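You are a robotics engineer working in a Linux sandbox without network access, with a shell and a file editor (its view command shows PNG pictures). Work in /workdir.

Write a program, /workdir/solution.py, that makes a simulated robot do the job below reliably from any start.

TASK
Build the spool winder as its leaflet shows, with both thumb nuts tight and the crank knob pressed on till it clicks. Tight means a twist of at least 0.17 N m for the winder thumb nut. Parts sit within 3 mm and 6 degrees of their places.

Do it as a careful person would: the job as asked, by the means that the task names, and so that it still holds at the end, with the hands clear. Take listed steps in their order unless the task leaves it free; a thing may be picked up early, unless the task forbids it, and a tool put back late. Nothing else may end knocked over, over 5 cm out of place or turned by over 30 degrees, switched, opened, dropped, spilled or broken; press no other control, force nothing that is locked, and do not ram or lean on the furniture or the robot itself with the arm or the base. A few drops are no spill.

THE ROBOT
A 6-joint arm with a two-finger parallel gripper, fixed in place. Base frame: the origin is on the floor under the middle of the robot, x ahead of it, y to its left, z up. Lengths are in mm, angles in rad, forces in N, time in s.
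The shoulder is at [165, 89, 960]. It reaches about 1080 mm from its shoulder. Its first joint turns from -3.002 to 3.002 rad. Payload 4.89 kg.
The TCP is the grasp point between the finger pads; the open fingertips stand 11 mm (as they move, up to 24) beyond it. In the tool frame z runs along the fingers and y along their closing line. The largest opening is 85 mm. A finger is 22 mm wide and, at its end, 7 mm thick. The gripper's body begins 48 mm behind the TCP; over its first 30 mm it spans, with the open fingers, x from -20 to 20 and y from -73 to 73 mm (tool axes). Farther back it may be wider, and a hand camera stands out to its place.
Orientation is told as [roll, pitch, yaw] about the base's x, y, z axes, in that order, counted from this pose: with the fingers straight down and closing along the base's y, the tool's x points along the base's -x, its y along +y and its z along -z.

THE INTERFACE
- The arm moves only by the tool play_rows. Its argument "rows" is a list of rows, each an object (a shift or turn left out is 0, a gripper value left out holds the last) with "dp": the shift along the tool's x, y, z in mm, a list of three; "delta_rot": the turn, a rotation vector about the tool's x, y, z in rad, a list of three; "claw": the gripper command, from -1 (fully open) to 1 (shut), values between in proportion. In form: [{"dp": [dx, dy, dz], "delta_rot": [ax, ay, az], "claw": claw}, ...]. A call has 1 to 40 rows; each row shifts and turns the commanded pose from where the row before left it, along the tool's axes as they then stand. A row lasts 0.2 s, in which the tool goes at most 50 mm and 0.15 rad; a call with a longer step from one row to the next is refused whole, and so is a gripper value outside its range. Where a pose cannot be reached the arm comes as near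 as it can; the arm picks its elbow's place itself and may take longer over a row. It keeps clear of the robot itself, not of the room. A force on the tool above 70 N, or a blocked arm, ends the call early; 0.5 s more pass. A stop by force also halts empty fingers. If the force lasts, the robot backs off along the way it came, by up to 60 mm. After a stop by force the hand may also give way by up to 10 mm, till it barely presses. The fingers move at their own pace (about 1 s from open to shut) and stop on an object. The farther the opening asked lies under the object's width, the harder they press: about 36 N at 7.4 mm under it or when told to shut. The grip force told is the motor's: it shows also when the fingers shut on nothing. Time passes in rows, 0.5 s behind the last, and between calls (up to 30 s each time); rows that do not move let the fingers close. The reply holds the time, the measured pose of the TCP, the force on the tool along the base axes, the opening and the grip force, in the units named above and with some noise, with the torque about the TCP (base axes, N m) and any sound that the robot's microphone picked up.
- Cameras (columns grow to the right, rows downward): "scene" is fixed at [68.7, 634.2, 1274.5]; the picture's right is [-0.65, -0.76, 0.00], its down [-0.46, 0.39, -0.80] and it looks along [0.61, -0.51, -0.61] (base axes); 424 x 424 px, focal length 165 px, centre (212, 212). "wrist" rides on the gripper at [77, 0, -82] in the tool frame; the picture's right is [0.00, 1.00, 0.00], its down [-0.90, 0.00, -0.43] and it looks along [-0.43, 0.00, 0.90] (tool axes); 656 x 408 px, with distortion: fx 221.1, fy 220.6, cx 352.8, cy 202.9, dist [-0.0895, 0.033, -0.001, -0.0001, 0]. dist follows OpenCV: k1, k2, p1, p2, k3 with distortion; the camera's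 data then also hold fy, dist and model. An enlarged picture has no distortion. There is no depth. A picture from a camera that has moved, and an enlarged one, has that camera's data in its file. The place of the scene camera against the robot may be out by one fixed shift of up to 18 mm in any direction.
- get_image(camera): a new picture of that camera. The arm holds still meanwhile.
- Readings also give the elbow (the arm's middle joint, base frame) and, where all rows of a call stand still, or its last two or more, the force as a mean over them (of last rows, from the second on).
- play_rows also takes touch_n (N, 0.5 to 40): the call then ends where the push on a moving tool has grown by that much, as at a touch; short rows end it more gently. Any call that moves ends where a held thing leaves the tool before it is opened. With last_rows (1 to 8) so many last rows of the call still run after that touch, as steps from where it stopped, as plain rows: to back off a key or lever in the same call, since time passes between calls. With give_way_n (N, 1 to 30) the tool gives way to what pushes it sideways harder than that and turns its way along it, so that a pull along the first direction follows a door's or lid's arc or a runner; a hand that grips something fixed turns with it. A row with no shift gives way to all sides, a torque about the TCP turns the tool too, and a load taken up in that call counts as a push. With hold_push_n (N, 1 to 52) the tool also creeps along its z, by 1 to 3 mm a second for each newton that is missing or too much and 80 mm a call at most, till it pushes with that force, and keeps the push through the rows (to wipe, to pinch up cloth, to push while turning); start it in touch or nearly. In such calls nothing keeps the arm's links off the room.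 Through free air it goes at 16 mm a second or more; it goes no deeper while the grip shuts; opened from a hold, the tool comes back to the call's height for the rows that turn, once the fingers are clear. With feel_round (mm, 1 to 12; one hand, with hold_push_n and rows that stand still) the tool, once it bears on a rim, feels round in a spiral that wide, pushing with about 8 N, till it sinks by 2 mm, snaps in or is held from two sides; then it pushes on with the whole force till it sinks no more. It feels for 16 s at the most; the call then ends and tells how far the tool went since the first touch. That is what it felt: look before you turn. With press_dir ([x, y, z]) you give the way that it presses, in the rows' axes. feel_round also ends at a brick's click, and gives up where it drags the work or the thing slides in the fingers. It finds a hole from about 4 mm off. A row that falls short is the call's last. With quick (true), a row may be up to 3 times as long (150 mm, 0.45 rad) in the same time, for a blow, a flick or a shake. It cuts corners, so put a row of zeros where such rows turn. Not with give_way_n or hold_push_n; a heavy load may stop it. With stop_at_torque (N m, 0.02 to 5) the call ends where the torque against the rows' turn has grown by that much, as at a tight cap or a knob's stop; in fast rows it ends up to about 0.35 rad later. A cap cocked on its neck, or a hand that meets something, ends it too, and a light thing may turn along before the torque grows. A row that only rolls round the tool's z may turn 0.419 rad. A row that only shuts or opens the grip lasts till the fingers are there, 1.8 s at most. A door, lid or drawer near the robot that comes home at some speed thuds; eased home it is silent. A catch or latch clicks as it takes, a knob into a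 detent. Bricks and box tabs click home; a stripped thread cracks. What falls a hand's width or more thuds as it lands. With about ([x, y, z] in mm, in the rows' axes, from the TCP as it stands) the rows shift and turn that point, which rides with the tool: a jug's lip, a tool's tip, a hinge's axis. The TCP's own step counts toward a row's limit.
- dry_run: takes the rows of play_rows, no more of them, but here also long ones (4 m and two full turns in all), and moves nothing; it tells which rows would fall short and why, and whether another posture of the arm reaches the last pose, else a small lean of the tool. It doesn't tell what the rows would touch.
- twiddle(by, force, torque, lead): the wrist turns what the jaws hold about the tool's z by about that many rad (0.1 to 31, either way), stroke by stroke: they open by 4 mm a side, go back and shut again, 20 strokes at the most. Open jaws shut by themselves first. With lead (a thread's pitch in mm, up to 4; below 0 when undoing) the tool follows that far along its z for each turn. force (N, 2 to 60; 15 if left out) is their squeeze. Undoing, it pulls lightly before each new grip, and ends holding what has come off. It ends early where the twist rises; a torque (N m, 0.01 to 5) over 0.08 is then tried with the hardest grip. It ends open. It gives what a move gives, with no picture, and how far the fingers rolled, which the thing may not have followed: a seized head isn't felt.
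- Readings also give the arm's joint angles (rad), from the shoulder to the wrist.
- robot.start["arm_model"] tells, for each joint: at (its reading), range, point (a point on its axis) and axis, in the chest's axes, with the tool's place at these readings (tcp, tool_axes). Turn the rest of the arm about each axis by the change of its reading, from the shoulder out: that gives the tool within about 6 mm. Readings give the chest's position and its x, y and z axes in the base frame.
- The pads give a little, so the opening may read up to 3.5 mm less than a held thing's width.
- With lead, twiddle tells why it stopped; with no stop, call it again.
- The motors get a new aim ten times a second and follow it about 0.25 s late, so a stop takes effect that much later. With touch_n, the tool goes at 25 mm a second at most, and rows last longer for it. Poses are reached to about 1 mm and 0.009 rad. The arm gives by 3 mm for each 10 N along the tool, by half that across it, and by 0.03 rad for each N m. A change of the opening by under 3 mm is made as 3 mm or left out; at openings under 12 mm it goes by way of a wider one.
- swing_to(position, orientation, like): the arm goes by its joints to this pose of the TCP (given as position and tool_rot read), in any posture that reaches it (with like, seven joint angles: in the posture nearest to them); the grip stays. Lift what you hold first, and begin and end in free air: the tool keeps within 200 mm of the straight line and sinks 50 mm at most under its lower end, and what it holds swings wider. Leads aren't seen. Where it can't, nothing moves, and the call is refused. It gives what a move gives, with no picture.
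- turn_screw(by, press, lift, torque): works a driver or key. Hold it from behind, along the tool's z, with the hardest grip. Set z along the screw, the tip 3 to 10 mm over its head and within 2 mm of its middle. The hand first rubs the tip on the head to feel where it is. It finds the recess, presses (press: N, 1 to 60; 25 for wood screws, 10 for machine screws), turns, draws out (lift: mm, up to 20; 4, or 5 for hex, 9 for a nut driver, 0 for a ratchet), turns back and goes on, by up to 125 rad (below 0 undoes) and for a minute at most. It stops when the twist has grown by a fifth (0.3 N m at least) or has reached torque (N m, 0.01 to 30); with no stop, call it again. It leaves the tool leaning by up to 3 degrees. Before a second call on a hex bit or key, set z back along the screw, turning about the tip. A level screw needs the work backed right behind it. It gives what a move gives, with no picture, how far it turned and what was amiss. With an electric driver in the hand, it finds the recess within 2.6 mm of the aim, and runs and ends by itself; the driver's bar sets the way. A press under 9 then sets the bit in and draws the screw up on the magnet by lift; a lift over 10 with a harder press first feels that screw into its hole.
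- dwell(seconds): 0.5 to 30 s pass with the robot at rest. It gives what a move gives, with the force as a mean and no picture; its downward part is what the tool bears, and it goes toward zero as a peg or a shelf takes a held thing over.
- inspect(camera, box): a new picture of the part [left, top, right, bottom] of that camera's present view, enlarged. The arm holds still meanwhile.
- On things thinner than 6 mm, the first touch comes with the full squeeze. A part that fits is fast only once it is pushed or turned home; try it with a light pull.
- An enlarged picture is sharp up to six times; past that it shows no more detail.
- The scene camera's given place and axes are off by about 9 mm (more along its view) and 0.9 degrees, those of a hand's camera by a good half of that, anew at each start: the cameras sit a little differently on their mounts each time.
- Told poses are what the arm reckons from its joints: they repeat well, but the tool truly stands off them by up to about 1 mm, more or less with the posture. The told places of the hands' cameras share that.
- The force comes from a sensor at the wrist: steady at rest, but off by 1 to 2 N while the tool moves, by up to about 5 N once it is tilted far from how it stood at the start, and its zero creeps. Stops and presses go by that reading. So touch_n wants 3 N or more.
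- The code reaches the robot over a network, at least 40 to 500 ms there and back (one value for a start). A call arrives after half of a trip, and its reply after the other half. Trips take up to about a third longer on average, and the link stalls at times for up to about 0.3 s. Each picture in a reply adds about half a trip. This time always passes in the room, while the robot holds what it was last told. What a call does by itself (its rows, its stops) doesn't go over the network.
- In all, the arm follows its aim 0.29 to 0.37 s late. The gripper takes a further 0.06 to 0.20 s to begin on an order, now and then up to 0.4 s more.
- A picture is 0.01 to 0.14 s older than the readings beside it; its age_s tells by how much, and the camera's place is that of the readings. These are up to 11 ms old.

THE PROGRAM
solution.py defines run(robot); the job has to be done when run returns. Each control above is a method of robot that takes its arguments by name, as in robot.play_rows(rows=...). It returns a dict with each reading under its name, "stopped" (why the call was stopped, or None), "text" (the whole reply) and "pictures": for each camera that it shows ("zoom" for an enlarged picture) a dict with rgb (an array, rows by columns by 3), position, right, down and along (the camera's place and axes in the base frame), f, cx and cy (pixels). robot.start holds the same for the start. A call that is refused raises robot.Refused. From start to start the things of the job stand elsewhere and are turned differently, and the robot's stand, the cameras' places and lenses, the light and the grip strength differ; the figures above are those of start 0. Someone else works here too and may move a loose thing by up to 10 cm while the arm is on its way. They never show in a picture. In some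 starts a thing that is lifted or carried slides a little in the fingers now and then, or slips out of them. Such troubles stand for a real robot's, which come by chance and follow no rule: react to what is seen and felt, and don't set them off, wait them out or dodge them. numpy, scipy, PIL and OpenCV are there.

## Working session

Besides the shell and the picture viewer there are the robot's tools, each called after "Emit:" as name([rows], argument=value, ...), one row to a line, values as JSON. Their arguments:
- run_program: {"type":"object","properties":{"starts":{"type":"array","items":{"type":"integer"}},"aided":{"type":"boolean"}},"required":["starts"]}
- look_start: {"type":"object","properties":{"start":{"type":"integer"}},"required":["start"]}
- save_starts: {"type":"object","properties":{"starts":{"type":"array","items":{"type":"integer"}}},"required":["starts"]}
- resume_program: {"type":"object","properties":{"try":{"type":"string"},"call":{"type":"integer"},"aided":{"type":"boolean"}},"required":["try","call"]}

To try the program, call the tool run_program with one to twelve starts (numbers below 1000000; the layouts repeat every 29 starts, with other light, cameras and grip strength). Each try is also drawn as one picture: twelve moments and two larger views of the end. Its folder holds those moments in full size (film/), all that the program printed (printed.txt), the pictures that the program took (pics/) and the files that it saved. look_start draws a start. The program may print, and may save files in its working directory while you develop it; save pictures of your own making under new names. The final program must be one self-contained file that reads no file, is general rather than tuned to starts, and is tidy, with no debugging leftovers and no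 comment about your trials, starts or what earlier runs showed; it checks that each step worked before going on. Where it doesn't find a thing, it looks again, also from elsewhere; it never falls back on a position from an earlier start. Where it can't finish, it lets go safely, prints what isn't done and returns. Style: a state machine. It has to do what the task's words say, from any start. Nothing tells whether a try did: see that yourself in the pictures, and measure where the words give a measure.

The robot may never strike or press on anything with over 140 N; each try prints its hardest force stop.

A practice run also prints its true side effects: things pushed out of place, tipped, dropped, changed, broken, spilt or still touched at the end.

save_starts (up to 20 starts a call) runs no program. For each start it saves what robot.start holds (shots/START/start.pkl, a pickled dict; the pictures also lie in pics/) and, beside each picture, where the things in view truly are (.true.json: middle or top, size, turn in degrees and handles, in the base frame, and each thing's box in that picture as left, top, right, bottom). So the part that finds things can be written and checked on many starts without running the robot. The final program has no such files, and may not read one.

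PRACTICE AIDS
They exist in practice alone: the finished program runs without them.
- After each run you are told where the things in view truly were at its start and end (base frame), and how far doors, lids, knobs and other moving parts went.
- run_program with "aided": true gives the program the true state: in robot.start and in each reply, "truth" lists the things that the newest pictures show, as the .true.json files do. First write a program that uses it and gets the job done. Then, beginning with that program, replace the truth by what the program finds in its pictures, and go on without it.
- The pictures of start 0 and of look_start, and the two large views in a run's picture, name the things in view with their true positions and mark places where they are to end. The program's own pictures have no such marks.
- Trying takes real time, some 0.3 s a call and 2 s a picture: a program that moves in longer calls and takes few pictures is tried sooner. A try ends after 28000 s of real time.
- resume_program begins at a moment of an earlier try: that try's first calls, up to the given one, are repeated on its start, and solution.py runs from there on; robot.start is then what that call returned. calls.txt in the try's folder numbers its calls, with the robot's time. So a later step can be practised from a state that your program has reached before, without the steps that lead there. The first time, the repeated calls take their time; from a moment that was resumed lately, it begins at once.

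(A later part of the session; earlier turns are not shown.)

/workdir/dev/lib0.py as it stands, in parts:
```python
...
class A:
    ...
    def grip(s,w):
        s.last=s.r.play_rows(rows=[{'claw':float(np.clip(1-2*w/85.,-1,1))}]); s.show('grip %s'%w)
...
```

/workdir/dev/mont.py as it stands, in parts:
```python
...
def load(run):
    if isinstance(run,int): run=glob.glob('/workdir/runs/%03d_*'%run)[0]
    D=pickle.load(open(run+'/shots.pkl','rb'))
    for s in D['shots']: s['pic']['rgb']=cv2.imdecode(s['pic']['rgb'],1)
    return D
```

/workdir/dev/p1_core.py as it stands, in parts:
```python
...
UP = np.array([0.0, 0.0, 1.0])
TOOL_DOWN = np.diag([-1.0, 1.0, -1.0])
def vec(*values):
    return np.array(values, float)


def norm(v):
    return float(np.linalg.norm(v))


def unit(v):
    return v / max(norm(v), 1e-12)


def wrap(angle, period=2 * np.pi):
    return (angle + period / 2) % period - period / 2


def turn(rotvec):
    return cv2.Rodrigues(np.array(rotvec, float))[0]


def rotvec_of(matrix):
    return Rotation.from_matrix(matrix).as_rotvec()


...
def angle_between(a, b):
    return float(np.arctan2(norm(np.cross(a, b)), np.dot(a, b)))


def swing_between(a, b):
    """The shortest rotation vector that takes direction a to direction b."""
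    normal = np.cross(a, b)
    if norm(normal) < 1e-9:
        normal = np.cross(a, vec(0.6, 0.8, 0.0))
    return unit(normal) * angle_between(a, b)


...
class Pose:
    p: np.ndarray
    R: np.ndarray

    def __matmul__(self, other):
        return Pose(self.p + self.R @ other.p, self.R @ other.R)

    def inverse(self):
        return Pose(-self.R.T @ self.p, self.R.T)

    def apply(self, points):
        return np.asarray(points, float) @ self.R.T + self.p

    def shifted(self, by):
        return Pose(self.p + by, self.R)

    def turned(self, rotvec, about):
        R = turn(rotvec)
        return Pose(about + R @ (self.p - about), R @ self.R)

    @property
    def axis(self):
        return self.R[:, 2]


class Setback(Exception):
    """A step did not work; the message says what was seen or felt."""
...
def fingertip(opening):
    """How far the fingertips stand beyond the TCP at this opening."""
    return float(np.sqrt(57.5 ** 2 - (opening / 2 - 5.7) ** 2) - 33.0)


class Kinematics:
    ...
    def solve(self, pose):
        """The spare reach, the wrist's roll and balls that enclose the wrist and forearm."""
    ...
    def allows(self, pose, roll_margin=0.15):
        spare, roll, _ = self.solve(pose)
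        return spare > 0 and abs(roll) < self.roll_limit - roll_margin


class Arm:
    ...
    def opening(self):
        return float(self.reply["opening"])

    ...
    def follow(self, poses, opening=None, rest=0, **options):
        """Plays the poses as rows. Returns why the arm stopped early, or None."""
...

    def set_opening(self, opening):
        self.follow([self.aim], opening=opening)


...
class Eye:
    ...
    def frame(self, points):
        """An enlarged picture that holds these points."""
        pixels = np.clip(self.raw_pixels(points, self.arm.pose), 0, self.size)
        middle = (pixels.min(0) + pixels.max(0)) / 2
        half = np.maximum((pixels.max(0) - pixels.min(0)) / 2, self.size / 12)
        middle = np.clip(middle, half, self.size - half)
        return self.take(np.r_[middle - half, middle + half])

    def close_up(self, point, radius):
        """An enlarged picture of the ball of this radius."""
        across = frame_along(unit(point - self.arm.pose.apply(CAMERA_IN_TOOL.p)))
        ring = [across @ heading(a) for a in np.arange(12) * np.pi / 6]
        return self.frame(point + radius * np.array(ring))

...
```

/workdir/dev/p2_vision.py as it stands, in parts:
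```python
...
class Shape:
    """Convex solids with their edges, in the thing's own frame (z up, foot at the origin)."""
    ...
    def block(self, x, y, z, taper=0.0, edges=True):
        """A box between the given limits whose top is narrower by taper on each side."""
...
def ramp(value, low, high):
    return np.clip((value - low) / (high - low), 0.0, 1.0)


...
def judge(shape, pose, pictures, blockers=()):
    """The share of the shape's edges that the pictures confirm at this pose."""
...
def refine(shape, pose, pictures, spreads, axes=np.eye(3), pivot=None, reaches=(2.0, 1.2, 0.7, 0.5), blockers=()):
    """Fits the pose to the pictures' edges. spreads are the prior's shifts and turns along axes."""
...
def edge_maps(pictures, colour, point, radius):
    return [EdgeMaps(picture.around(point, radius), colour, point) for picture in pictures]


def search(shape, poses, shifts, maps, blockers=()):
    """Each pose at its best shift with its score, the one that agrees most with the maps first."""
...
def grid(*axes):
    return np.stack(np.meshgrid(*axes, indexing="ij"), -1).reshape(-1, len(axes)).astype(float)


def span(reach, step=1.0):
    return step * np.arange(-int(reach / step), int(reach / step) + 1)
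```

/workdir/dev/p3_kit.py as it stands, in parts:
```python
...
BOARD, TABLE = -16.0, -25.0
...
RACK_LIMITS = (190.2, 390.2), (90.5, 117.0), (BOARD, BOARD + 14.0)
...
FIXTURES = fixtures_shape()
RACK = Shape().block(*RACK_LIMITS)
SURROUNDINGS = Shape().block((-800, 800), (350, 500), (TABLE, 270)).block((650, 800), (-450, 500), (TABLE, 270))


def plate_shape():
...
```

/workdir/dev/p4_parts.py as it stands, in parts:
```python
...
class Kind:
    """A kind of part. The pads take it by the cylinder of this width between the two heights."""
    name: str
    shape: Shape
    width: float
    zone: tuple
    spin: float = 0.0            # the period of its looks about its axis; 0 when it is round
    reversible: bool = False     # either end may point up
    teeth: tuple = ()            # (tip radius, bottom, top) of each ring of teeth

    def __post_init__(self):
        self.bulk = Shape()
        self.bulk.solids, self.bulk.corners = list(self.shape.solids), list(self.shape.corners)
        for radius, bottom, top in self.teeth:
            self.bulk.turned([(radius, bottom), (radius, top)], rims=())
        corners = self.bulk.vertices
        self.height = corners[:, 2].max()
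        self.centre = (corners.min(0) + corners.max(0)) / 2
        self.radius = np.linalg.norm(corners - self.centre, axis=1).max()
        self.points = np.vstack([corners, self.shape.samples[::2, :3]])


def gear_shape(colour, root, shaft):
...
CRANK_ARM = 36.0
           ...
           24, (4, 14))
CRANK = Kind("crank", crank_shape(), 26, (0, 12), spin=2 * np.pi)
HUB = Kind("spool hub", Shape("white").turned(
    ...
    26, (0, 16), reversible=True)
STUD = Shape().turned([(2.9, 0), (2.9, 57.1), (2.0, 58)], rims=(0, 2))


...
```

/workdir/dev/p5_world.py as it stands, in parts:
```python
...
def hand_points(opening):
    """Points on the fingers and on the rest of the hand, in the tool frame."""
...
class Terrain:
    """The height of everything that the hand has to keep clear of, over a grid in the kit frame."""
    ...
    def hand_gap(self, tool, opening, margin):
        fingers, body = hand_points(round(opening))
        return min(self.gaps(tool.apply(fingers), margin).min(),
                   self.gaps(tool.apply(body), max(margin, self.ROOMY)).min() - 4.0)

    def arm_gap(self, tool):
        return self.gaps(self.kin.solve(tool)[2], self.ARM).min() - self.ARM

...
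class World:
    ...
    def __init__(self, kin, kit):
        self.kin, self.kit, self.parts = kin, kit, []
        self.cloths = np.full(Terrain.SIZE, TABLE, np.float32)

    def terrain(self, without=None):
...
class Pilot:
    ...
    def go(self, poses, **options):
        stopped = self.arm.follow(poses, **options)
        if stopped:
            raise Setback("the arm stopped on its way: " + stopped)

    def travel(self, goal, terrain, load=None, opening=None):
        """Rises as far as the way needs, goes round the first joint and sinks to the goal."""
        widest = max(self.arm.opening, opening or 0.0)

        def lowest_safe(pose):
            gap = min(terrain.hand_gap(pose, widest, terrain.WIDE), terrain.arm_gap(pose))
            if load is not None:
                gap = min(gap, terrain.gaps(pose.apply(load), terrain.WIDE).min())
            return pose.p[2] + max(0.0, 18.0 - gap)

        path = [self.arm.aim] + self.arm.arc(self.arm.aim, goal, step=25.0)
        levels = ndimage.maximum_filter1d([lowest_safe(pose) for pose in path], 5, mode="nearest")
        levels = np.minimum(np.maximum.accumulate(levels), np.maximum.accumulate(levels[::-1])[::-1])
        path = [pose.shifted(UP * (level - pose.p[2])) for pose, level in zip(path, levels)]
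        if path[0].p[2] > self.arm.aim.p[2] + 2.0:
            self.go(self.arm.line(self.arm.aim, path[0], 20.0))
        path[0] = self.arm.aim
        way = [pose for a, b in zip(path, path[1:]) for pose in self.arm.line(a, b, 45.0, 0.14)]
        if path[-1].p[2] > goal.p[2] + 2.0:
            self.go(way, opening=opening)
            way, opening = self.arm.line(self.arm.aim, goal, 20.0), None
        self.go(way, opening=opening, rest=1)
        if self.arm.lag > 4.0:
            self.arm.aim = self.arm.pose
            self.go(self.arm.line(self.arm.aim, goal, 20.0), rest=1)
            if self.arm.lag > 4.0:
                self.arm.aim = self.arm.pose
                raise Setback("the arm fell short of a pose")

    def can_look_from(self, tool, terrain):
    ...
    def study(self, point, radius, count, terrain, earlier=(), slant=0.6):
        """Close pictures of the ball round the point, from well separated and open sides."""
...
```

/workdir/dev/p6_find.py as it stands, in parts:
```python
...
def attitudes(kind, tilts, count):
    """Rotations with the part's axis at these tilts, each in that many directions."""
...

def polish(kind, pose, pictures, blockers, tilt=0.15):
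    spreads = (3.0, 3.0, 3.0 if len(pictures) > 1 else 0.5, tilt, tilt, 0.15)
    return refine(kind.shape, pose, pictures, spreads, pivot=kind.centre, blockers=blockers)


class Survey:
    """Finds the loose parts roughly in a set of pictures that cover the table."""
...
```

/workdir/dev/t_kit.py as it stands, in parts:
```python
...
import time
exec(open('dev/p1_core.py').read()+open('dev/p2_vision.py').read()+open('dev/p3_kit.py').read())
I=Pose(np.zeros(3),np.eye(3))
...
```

View /tmp/o.png

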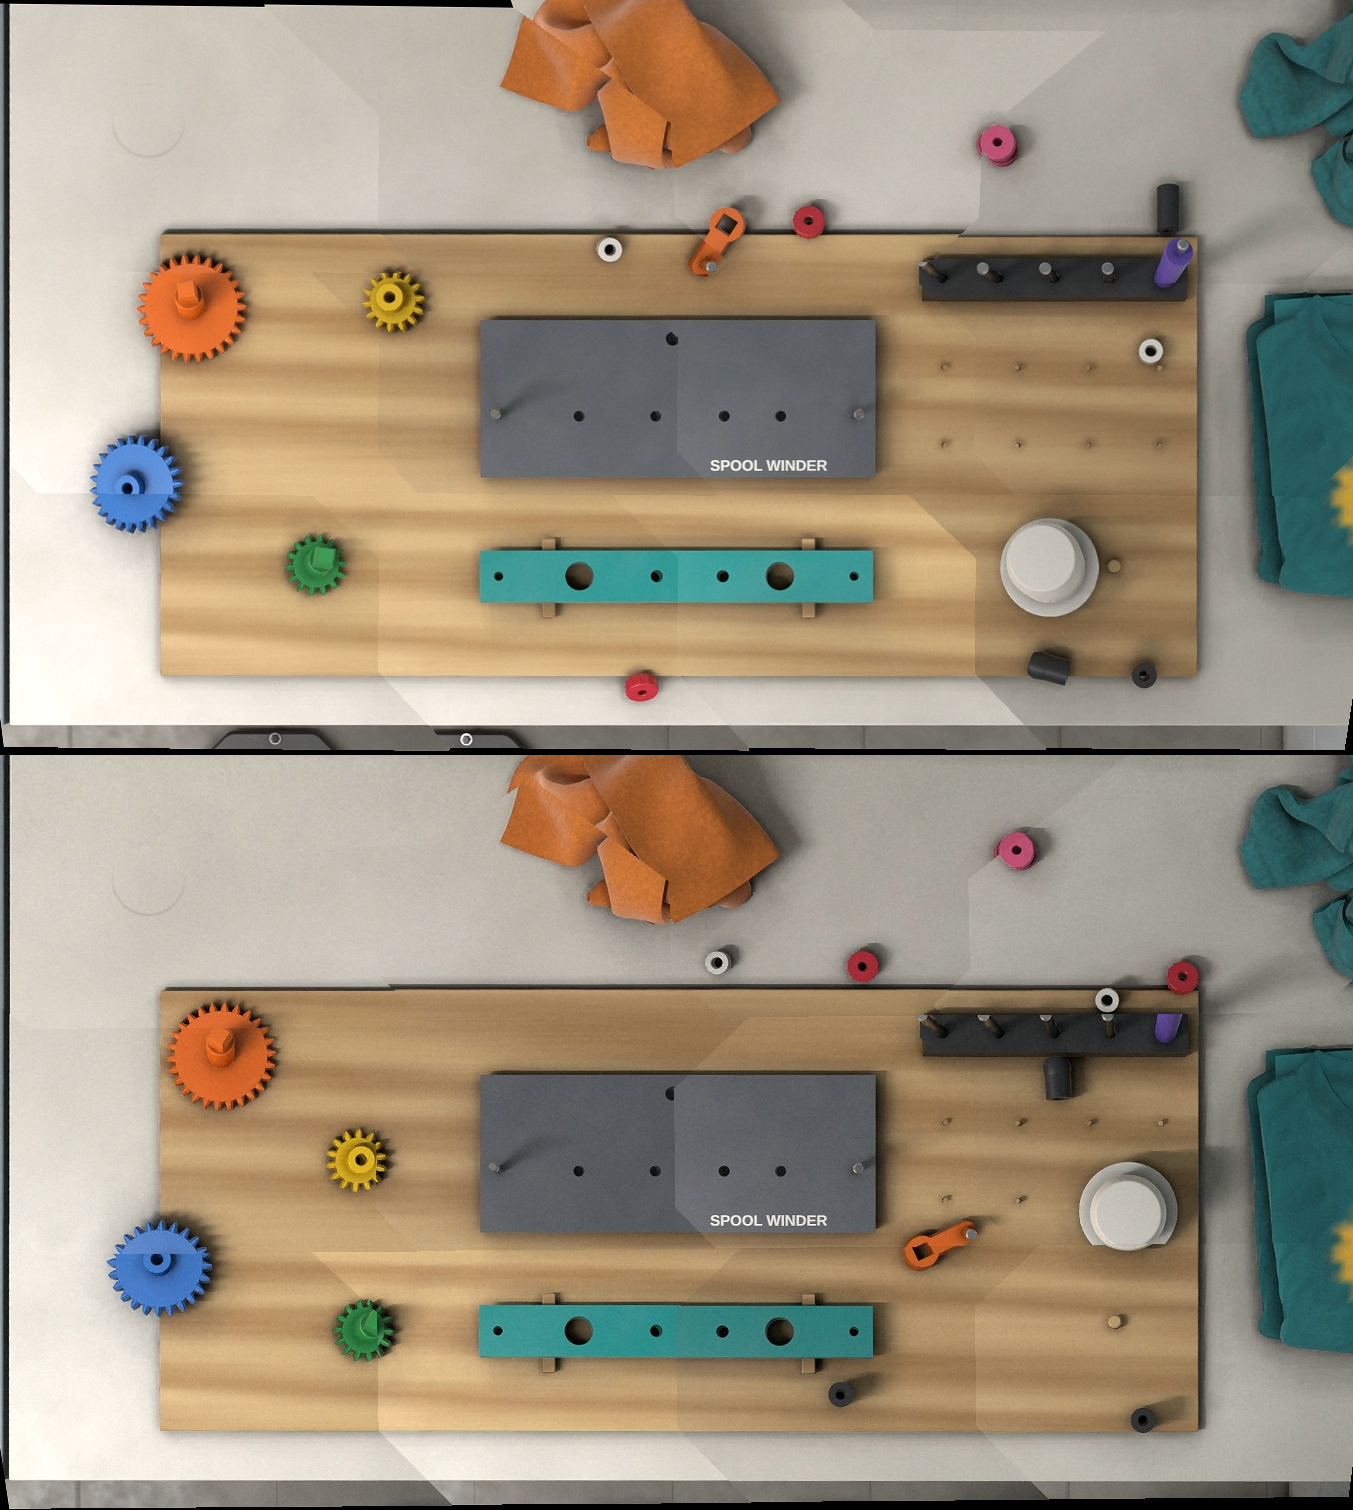

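```bash
cd /workdir && python3 - <<'EOF'
import re
def sub(path, old, new, count=1):
    s=open(path).read(); assert old in s, (path, old); open(path,'w').write(s.replace(old,new,count))

# core
sub('dev/p1_core.py','''    @property
    def axis(self):
        return self.R[:, 2]
''','''    def spun(self, angle):
        return Pose(self.p, self.R @ turn(UP * angle))

    @property
    def axis(self):
        return self.R[:, 2]

    @property
    def tilt(self):
        return angle_between(self.axis, UP)
''')
sub('dev/p1_core.py','''    def set_opening(self, opening):
        self.follow([self.aim], opening=opening)
''','''    def settle(self, goal):
        """Goes to a nearby pose in free air, taking up what the measured pose lacks."""
        for _ in range(3):
            self.aim = self.pose
            if np.abs(goal.p - self.aim.p).max() < 0.6 and norm(rotvec_of(goal.R @ self.aim.R.T)) < 0.007:
                break
            stopped = self.follow(self.line(self.aim, goal, 8.0, 0.06), rest=1)
            if stopped:
                raise Setback("the arm stopped while it took aim: " + stopped)
        self.aim = self.pose

    def set_opening(self, opening):
        self.follow([self.aim], opening=opening)
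''')
# parts
sub('dev/p4_parts.py','''    teeth: tuple = ()            # (tip radius, bottom, top) of each ring of teeth
''','''    teeth: tuple = ()            # (tip radius, bottom, top) of each ring of teeth
    peg_offset: float = 0.0      # how far along x the peg on its top stands from its axis
''')
sub('dev/p4_parts.py','''        self.points = np.vstack([corners, self.shape.samples[::2, :3]])
''','''        self.points = np.vstack([corners, self.shape.samples[::2, :3]])
        self.peg = vec(self.peg_offset, 0.0, self.height)
''')
sub('dev/p4_parts.py','26, (0, 12), spin=2 * np.pi)','26, (0, 12), spin=2 * np.pi, peg_offset=CRANK_ARM)')
sub('dev/p4_parts.py','''STUD = Shape().turned([(2.9, 0), (2.9, 57.1), (2.0, 58)], rims=(0, 2))
''','')
sub('dev/p6_find.py','''def polish(kind, pose, pictures, blockers, tilt=0.15):
    spreads = (3.0, 3.0, 3.0 if len(pictures) > 1 else 0.5, tilt, tilt, 0.15)
    return refine(kind.shape, pose, pictures, spreads, pivot=kind.centre, blockers=blockers)


''','')
sub('dev/p3_kit.py','''RACK = Shape().block(*RACK_LIMITS)
''','''RACK = Shape().block(*RACK_LIMITS)
STUD = Shape().turned([(2.9, -58), (2.9, -0.9), (2.0, 0)], rims=(0, 2))
BRIDGE_REST = vec(0.0, -125.0, BOARD + 10.0)
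''')
sub('dev/p5_world.py','''        self.cloths = np.full(Terrain.SIZE, TABLE, np.float32)
''','''        self.cloths = np.full(Terrain.SIZE, BOARD + 62.0, np.float32)
''')
sub('dev/p5_world.py','''        widest = max(self.arm.opening, opening or 0.0)

        def lowest_safe(pose):
            gap = min(terrain.hand_gap(pose, widest, terrain.WIDE), terrain.arm_gap(pose))
''','''        openings = {self.arm.opening, opening or self.arm.opening}

        def lowest_safe(pose):
            gap = min(terrain.arm_gap(pose), *(terrain.hand_gap(pose, width, terrain.WIDE) for width in openings))
''')
sub('dev/p5_world.py','''        if self.arm.lag > 4.0:
            self.arm.aim = self.arm.pose
            self.go(self.arm.line(self.arm.aim, goal, 20.0), rest=1)
            if self.arm.lag > 4.0:
                self.arm.aim = self.arm.pose
                raise Setback("the arm fell short of a pose")
''','''        self.arm.aim = self.arm.pose
        if norm(goal.p - self.arm.aim.p) > 4.0:
            self.arm.settle(goal)
        if norm(goal.p - self.arm.aim.p) > 4.0:
            raise Setback("the arm fell short of a pose")
''')
EOF
cat > dev/p7_gauge.py <<'EOF'


# ----------------------------------------------------------------------------- measuring the parts

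def best_of(fits):
    return max(fits, key=lambda fit: fit.quality)


def polish(kind, pose, pictures, blockers, spreads=(3.0, 3.0, 3.0, 0.15, 0.15, 0.15)):
    """Fits a part's whole pose, with the turn of its square where it has one."""
    reaches = (3.5,) * int(kind.radius > 25.0) + (2.0, 1.2, 0.7, 0.5)
    fit = refine(kind.shape, pose, pictures, spreads, pivot=kind.centre, reaches=reaches, blockers=blockers)
    if 0.0 < kind.spin < np.pi:
        fit = best_of(judge(kind.shape, fit.pose.spun(a), pictures, blockers) for a in np.arange(0.0, kind.spin, 0.08))
        fit = refine(kind.shape, fit.pose, pictures, spreads, pivot=kind.centre, reaches=reaches[-3:], blockers=blockers)
    return fit


def flipped(kind, pose):
    return pose @ Pose(UP * kind.height, turn([0.0, np.pi, 0.0]))


def tidied(kind, pose, kit):
    """The same pose, stood upright if it nearly is; a round part gets a level y axis."""
    if kind.reversible and pose.axis[2] < 0:
        pose = flipped(kind, pose)
    centre = pose.apply(kind.centre)
    if pose.tilt < min(0.045, 1.0 / kind.radius):
        R = turn(swing_between(pose.axis, UP)) @ pose.R if kind.spin else kit.R
    elif kind.spin:
        R = pose.R
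    else:
        level = unit(np.cross(UP, pose.axis) + 1e-9 * kit.R[:, 1])
        R = np.column_stack([np.cross(level, pose.axis), level, pose.axis])
    return Pose(centre - R @ kind.centre, R)


class Gauge:
    """Measures loose, held and placed parts in close pictures."""

    def __init__(self, pilot):
        self.pilot, self.world, self.eye, self.arm = pilot, pilot.world, pilot.eye, pilot.arm

    def candidates(self, kind, part, pictures, thorough):
        """Fits of a part of this kind about where the part was last seen, the best first."""
        point, blockers = part.centre, self.world.blockers(part.centre, part)
        turns = [part.pose.R, flipped(kind, part.pose).R][:1 if kind.reversible else 2]
        if thorough and kind.spin > np.pi:
            turns += attitudes(kind, (0.0, 0.3, np.pi / 2, 2.7), 6)
        elif thorough:
            turns += attitudes(kind, np.arange(13) * np.pi / 12, 20)
        maps = edge_maps(pictures, kind.shape.colour, point, kind.radius + 10.0)
        ranked = search(kind.shape, [Pose(point - R @ kind.centre, R) for R in turns],
                        grid(span(8, 0.7), span(8, 0.7), span(9 if thorough else 4)), maps)
        starts = []
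        for _, pose in ranked:
            if len(starts) < 6 and all(norm(rotvec_of(pose.R @ other.R.T)) > 0.4 if kind.spin > np.pi
                                       else angle_between(pose.axis, other.axis) > 0.4 for other in starts):
                starts.append(pose)
        return sorted((polish(kind, pose, pictures, blockers) for pose in starts), key=lambda fit: -fit.quality)

    def identify(self, part, pictures, kinds, thorough):
        """The best kind and fit for the part, and its lead over any reading that differs from it."""
        found = sorted(((kind, fit) for kind in kinds for fit in self.candidates(kind, part, pictures, thorough)),
                       key=lambda item: -item[1].quality)
        kind, fit = found[0]
        period = np.pi if kind.reversible else 2 * np.pi
        rivals = [other.quality for other_kind, other in found if other_kind is not kind
                  or abs(wrap(angle_between(other.pose.axis, fit.pose.axis), period)) > 0.25]
        return kind, fit, fit.quality - max(rivals, default=0.0)

    def locate(self, part, kinds):
        """Measures a loose part, which is of one of these kinds. Returns whether it is there."""
        terrain, pictures = self.world.terrain(), []
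        for count in (2, 1, 1):
            pictures += self.pilot.study(part.centre, min(part.kind.radius + 10.0, 170.0), count, terrain, pictures)
            for thorough in (False, True):
                kind, fit, lead = self.identify(part, pictures, kinds, thorough)
                LOG("locate", kind.name, len(pictures), thorough, "q %.2f lead %.2f tilt %.0f" % (fit.quality, lead, np.degrees(fit.pose.tilt)))
                if fit.quality > (0.42 if thorough else 0.5) and lead > 0.08:
                    break
            else:
                if fit.quality < 0.15:
                    return False
                if len(pictures) < 4:
                    continue
                if fit.quality < 0.27:
                    return False
            part.kind, part.pose = kind, tidied(kind, fit.pose, self.world.kit)
            return True

    def last_look(self, part):
        """Whether the part still lies where it was measured; takes up a small difference."""
        kind = part.kind
        picture = self.eye.close_up(part.centre, kind.radius + 4.0)
        fit = refine(kind.shape, part.pose, [picture], (0.7, 0.7, 0.2, 0, 0, 0), blockers=self.world.blockers(part.centre, part))
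        LOG("last look q %.2f share %.2f" % (fit.quality, fit.share), (fit.pose.p - part.pose.p).round(2))
        if fit.share < 0.25:
            return True
        if fit.quality < 0.22 or norm(fit.pose.p - part.pose.p) > 2.0:
            return False
        part.pose = fit.pose
        return True

    def in_hand(self, kind, held, grip):
        """The held part's pose in the tool frame as a picture shows it, or None."""
        tool = self.arm.pose
        pose = tool @ held
        picture = self.eye.close_up(pose.apply(kind.centre), kind.radius + 6.0)
        spreads = (1.0, 0.3, 1.0, 0.01, 0.06, 0.06 if kind.spin else 0.0)
        fit = refine(kind.shape, pose, [picture], spreads, axes=tool.R, pivot=held.inverse().apply(grip))
        new = tool.inverse() @ fit.pose
        LOG("in hand q %.2f share %.2f" % (fit.quality, fit.share), (new.p - held.p).round(2), np.degrees(rotvec_of(new.R @ held.R.T)).round(1))
        return new if fit.quality > 0.25 else None

    def sight(self, shape, pose, point, without=None):
        """The pose of a peg or hole whose top, the given point of its shape, has a known height."""
        top, terrain, pictures = pose.apply(point), self.world.terrain(), []
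        blockers = self.world.blockers(top, without)
        for count in (2, 1):
            pictures += self.pilot.study(top - UP * 6.0, 26.0, count, terrain, pictures, slant=0.45)
            maps = edge_maps(pictures, shape.colour, top, 30.0)
            _, start = search(shape, [pose], grid(span(5, 0.5), span(5, 0.5), [0]), maps, blockers)[0]
            fit = best_of(refine(shape, guess, pictures, (2, 2, 0.3, 0.015, 0.015, 0.1), pivot=point, blockers=blockers)
                          for guess in (pose, start))
            LOG("sight q %.2f" % fit.quality, (fit.pose.apply(point) - top).round(2))
            if fit.quality > 0.35:
                return fit.pose
        raise Setback("the peg or hole for the part is not seen where it should be")

    def on_seat(self, part, seat):
        """The fit of a part that was put on this seat, wherever along its peg it stands."""
        kind, terrain, pictures = part.kind, self.world.terrain(), []
        point, blockers = seat.apply(kind.centre), self.world.blockers(seat.p, part)
        for count in (2, 1):
            pictures += self.pilot.study(point + UP * 4.0, kind.radius + 10.0, count, terrain, pictures, slant=0.7)
            maps = edge_maps(pictures, kind.shape.colour, point, kind.radius + 20.0)
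            _, start = search(kind.shape, [seat], grid(span(3, 0.6), span(3, 0.6), np.arange(-3, 20, 0.6)), maps, blockers)[0]
            fit = best_of(polish(kind, pose, pictures, blockers, (2, 2, 3, 0.05, 0.05, 0.1)) for pose in (seat, start))
            LOG("on seat q %.2f" % fit.quality, (self.world.kit.R.T @ (fit.pose.p - seat.p)).round(2), "tilt %.1f" % np.degrees(fit.pose.tilt))
            if fit.quality > 0.35:
                break
        return fit
EOF
cat > dev/p8_grasp.py <<'EOF'


# ----------------------------------------------------------------------------- planning a grasp

SPINS = np.arange(24) * np.pi / 12


@dataclass
class Hold:
    """A way for the pads to take a part: its pose and the grip's middle, in the tool frame."""
    cost: float
    slant: float
    held: Pose
    grip: np.ndarray


@lru_cache(maxsize=None)
def holds(kind):
    """The holds that close across the part's axis, the firmest and straightest first."""
    tip, (low, high) = fingertip(kind.width), kind.zone
    line = np.outer(np.linspace(low, high, 80), UP)
    found = []
    for slant in np.radians(span(70, 10)):
        R = turn([0.0, slant, 0.0]) @ TOOL_DOWN
        heights = np.arange(max(low - 3.0, high - 32.0), high, 2.0 if slant else 1.0) + 0.7
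        for height, aside in grid(heights, span(12, 2) if slant else span(4, 4)):
            held = Pose(UP * tip - R @ vec(aside, 0.0, height), R)
            x, _, z = held.apply(line).T
            inside = np.minimum(11.0 - np.abs(x), np.minimum(tip - z, z - tip + 36.0))
            length = (inside > 1.0).mean() * (high - low)
            if length > 4.5 and inside.max() > 3.5 and held.apply(kind.peg)[2] > -32.0:
                cost = (slant ** 2 + 0.5 * abs(slant) + 3.0 / min(length, 20.0) + 3.0 / min(inside.max(), 9.0)
                        + 0.002 * length + 0.02 * abs(aside) * (slant == 0))
                found.append(Hold(cost, slant, held, held.apply(line[inside > 1.0].mean(0))))
    return sorted(found, key=lambda hold: hold.cost)


@dataclass
class Stance:
    """How the hand stands to a part: the part's pose, spun to suit the hold, and the fingers' opening."""
    cost: float
    pose: Pose
    opening: float
    drop: float = 0.0


@dataclass
class Plan:
    cost: float
    hold: Hold
    spin: float
    pick: Stance
    place: Stance


class Planner:
    """Finds a hold with which the hand has room both to take a part and to put it in its place."""

    ROOM = ((0.0, 12.0, 4), (0.15, 9.0, 2), (0.45, 6.0, 1), (0.9, 4.0, 0))    # cost, spare opening, margin

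    def __init__(self, world, part):
        self.kin, self.part, self.kind = world.kin, part, part.kind
        self.terrain = world.terrain(without=part)
        self.postures = {}

    def posture_cost(self, pose, hold):
        """The cost of the arm's posture for this hold's slant, or None where it is out of reach."""
        key = id(pose), hold.slant
        if key not in self.postures:
            tool = pose @ hold.held.inverse()
            lean, cost = np.pi - tool.tilt, None
            if lean < 1.15 and abs(tool.R[2, 1]) < 0.5 and self.kin.allows(tool) and self.kin.allows(tool.shifted(UP * 70.0)):
                spare, roll, _ = self.kin.solve(tool)
                cost = 0.02 * roll ** 2 + 0.3 * lean ** 2 + 2.0 * tool.R[2, 1] ** 2 + 0.3 * ramp(spare, 30.0, 0.0)
            self.postures[key] = cost
        return self.postures[key]

    def clears_part(self, pose, hold):
        """Whether the fingers pass the part itself when they come straight down to this hold."""
        points = np.vstack(hand_points(round(self.kind.width + 3)))
        points = hold.held.inverse().apply(points)
        points = points[np.linalg.norm(points - self.kind.centre, axis=1) < self.kind.radius + 25.0]
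        return not any(self.kind.bulk.reaches(points + rise * pose.R[2], 1.2) for rise in (0.0, 8.0, 20.0))

    def stance(self, pose, hold, drops=(0.0,)):
        cost = self.posture_cost(pose, hold)
        if cost is None:
            return None
        for drop in drops:
            tool = pose.shifted(UP * drop) @ hold.held.inverse()

            def fits(spare, margin):
                return all(self.terrain.hand_gap(tool, self.kind.width + extra, margin) > 1.5 for extra in (0.0, spare))

            if fits(*self.ROOM[-1][1:]) and self.kin.allows(tool) and self.terrain.arm_gap(tool) > 5.0:
                room, spare = next((room, spare) for room, spare, margin in self.ROOM if fits(spare, margin))
                return Stance(cost + room + 0.06 * drop, pose, self.kind.width + spare, drop)
        return None

    def plan(self, seats, period, drops=(0.0,), straight=False):
        """The best plan that takes the part to one of the seats, or to one spun by a multiple of period."""
        ends = [self.part.pose] + [flipped(self.kind, self.part.pose)] * (self.kind.reversible and self.part.pose.tilt > 1.0)
        starts = [(k, end.spun(spin)) for end in ends for k, spin in enumerate(SPINS)]
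        goals = [(k, seat.spun(spin)) for seat in seats for k, spin in enumerate(SPINS)]
        stride, best = max(1, round(period / SPINS[1])), None
        self.postures = {}
        for hold in holds(self.kind):
            if best and hold.cost >= best.cost:
                break
            if straight and (hold.slant or abs(hold.grip[0]) > 0.1):
                continue
            picks = [(k, self.stance(pose, hold)) for k, pose in starts]
            picks = sorted(((k, pick) for k, pick in picks if pick), key=lambda item: item[1].cost)
            places = None
            for k, pick in picks:
                if best and hold.cost + pick.cost >= best.cost:
                    break
                spun = Hold(0.0, hold.slant, hold.held.spun(-SPINS[k]), hold.grip)
                if not self.clears_part(pick.pose.spun(-SPINS[k]), spun):
                    if self.kind.spin < np.pi and self.part.pose.tilt < 0.05:
                        break
                    continue
                if places is None:
                    places = [(j, self.stance(pose, hold, drops)) for j, pose in goals]
                for j, place in places:
                    if place and (j - k) % stride == 0 and (not best or hold.cost + pick.cost + place.cost < best.cost):
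                        best = Plan(hold.cost + pick.cost + place.cost, hold, SPINS[k], pick, place)
        return best
EOF
ls shots | head -30; python3 -c "
import json; d=json.load(open('/workdir/shots/3/pics/000_wrist.true.json')); print(d if not isinstance(d,list) else d[:2])" | cut -c1-900; ls shots/3 shots/3/pics
```

```text
0
1
10
11
12
13
14
15
16
17
18
19
2
3
4
5
6
7
8
9
{'time_s': 0.0, 'things': [{'name': 'steel axle', 'centre': [806.0, 171.0, 776.0], 'size': [8.0, 8.0, 54.0], 'yaw': -45.0, 'tilt': 0, 'foot_top_z': [749.0, 802.0], 'box': [495, 265, 510, 281]}, {'name': 'steel axle', 'centre': [836.0, 141.0, 776.0], 'size': [8.0, 8.0, 54.0], 'yaw': -45.0, 'tilt': 0, 'foot_top_z': [749.0, 802.0], 'box': [479, 275, 492, 292]}, {'name': 'gear spacer', 'centre': [640.0, 371.0, 755.0], 'size': [18.0, 18.0, 12.0], 'yaw': -108.0, 'tilt': 0, 'foot_top_z': [749.0, 761.0], 'box': [608, 193, 626, 204]}, {'name': 'gear spacer', 'centre': [879.0, 20.0, 755.0], 'size': [18.0, 18.0, 12.0], 'yaw': 174.0, 'tilt': 0, 'foot_top_z': [749.0, 761.0], 'box': [422, 286, 431, 294]}, {'name': 'bridge pillar', 'centre': [699.0, -151.0, 766.0], 'size': [18.0, 18.0, 34.0], 'yaw': -129.0, 'tilt': 0, 'foot_top_z': [749.0, 783.0], 'box': [350, 221, 359, 238]}, {'name': 'crank gear', 'c
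shots/3:
pics
start.pkl

shots/3/pics:
000_scene.json
000_scene.png
000_scene.true.json
000_wrist.json
000_wrist.png
000_wrist.true.json
```

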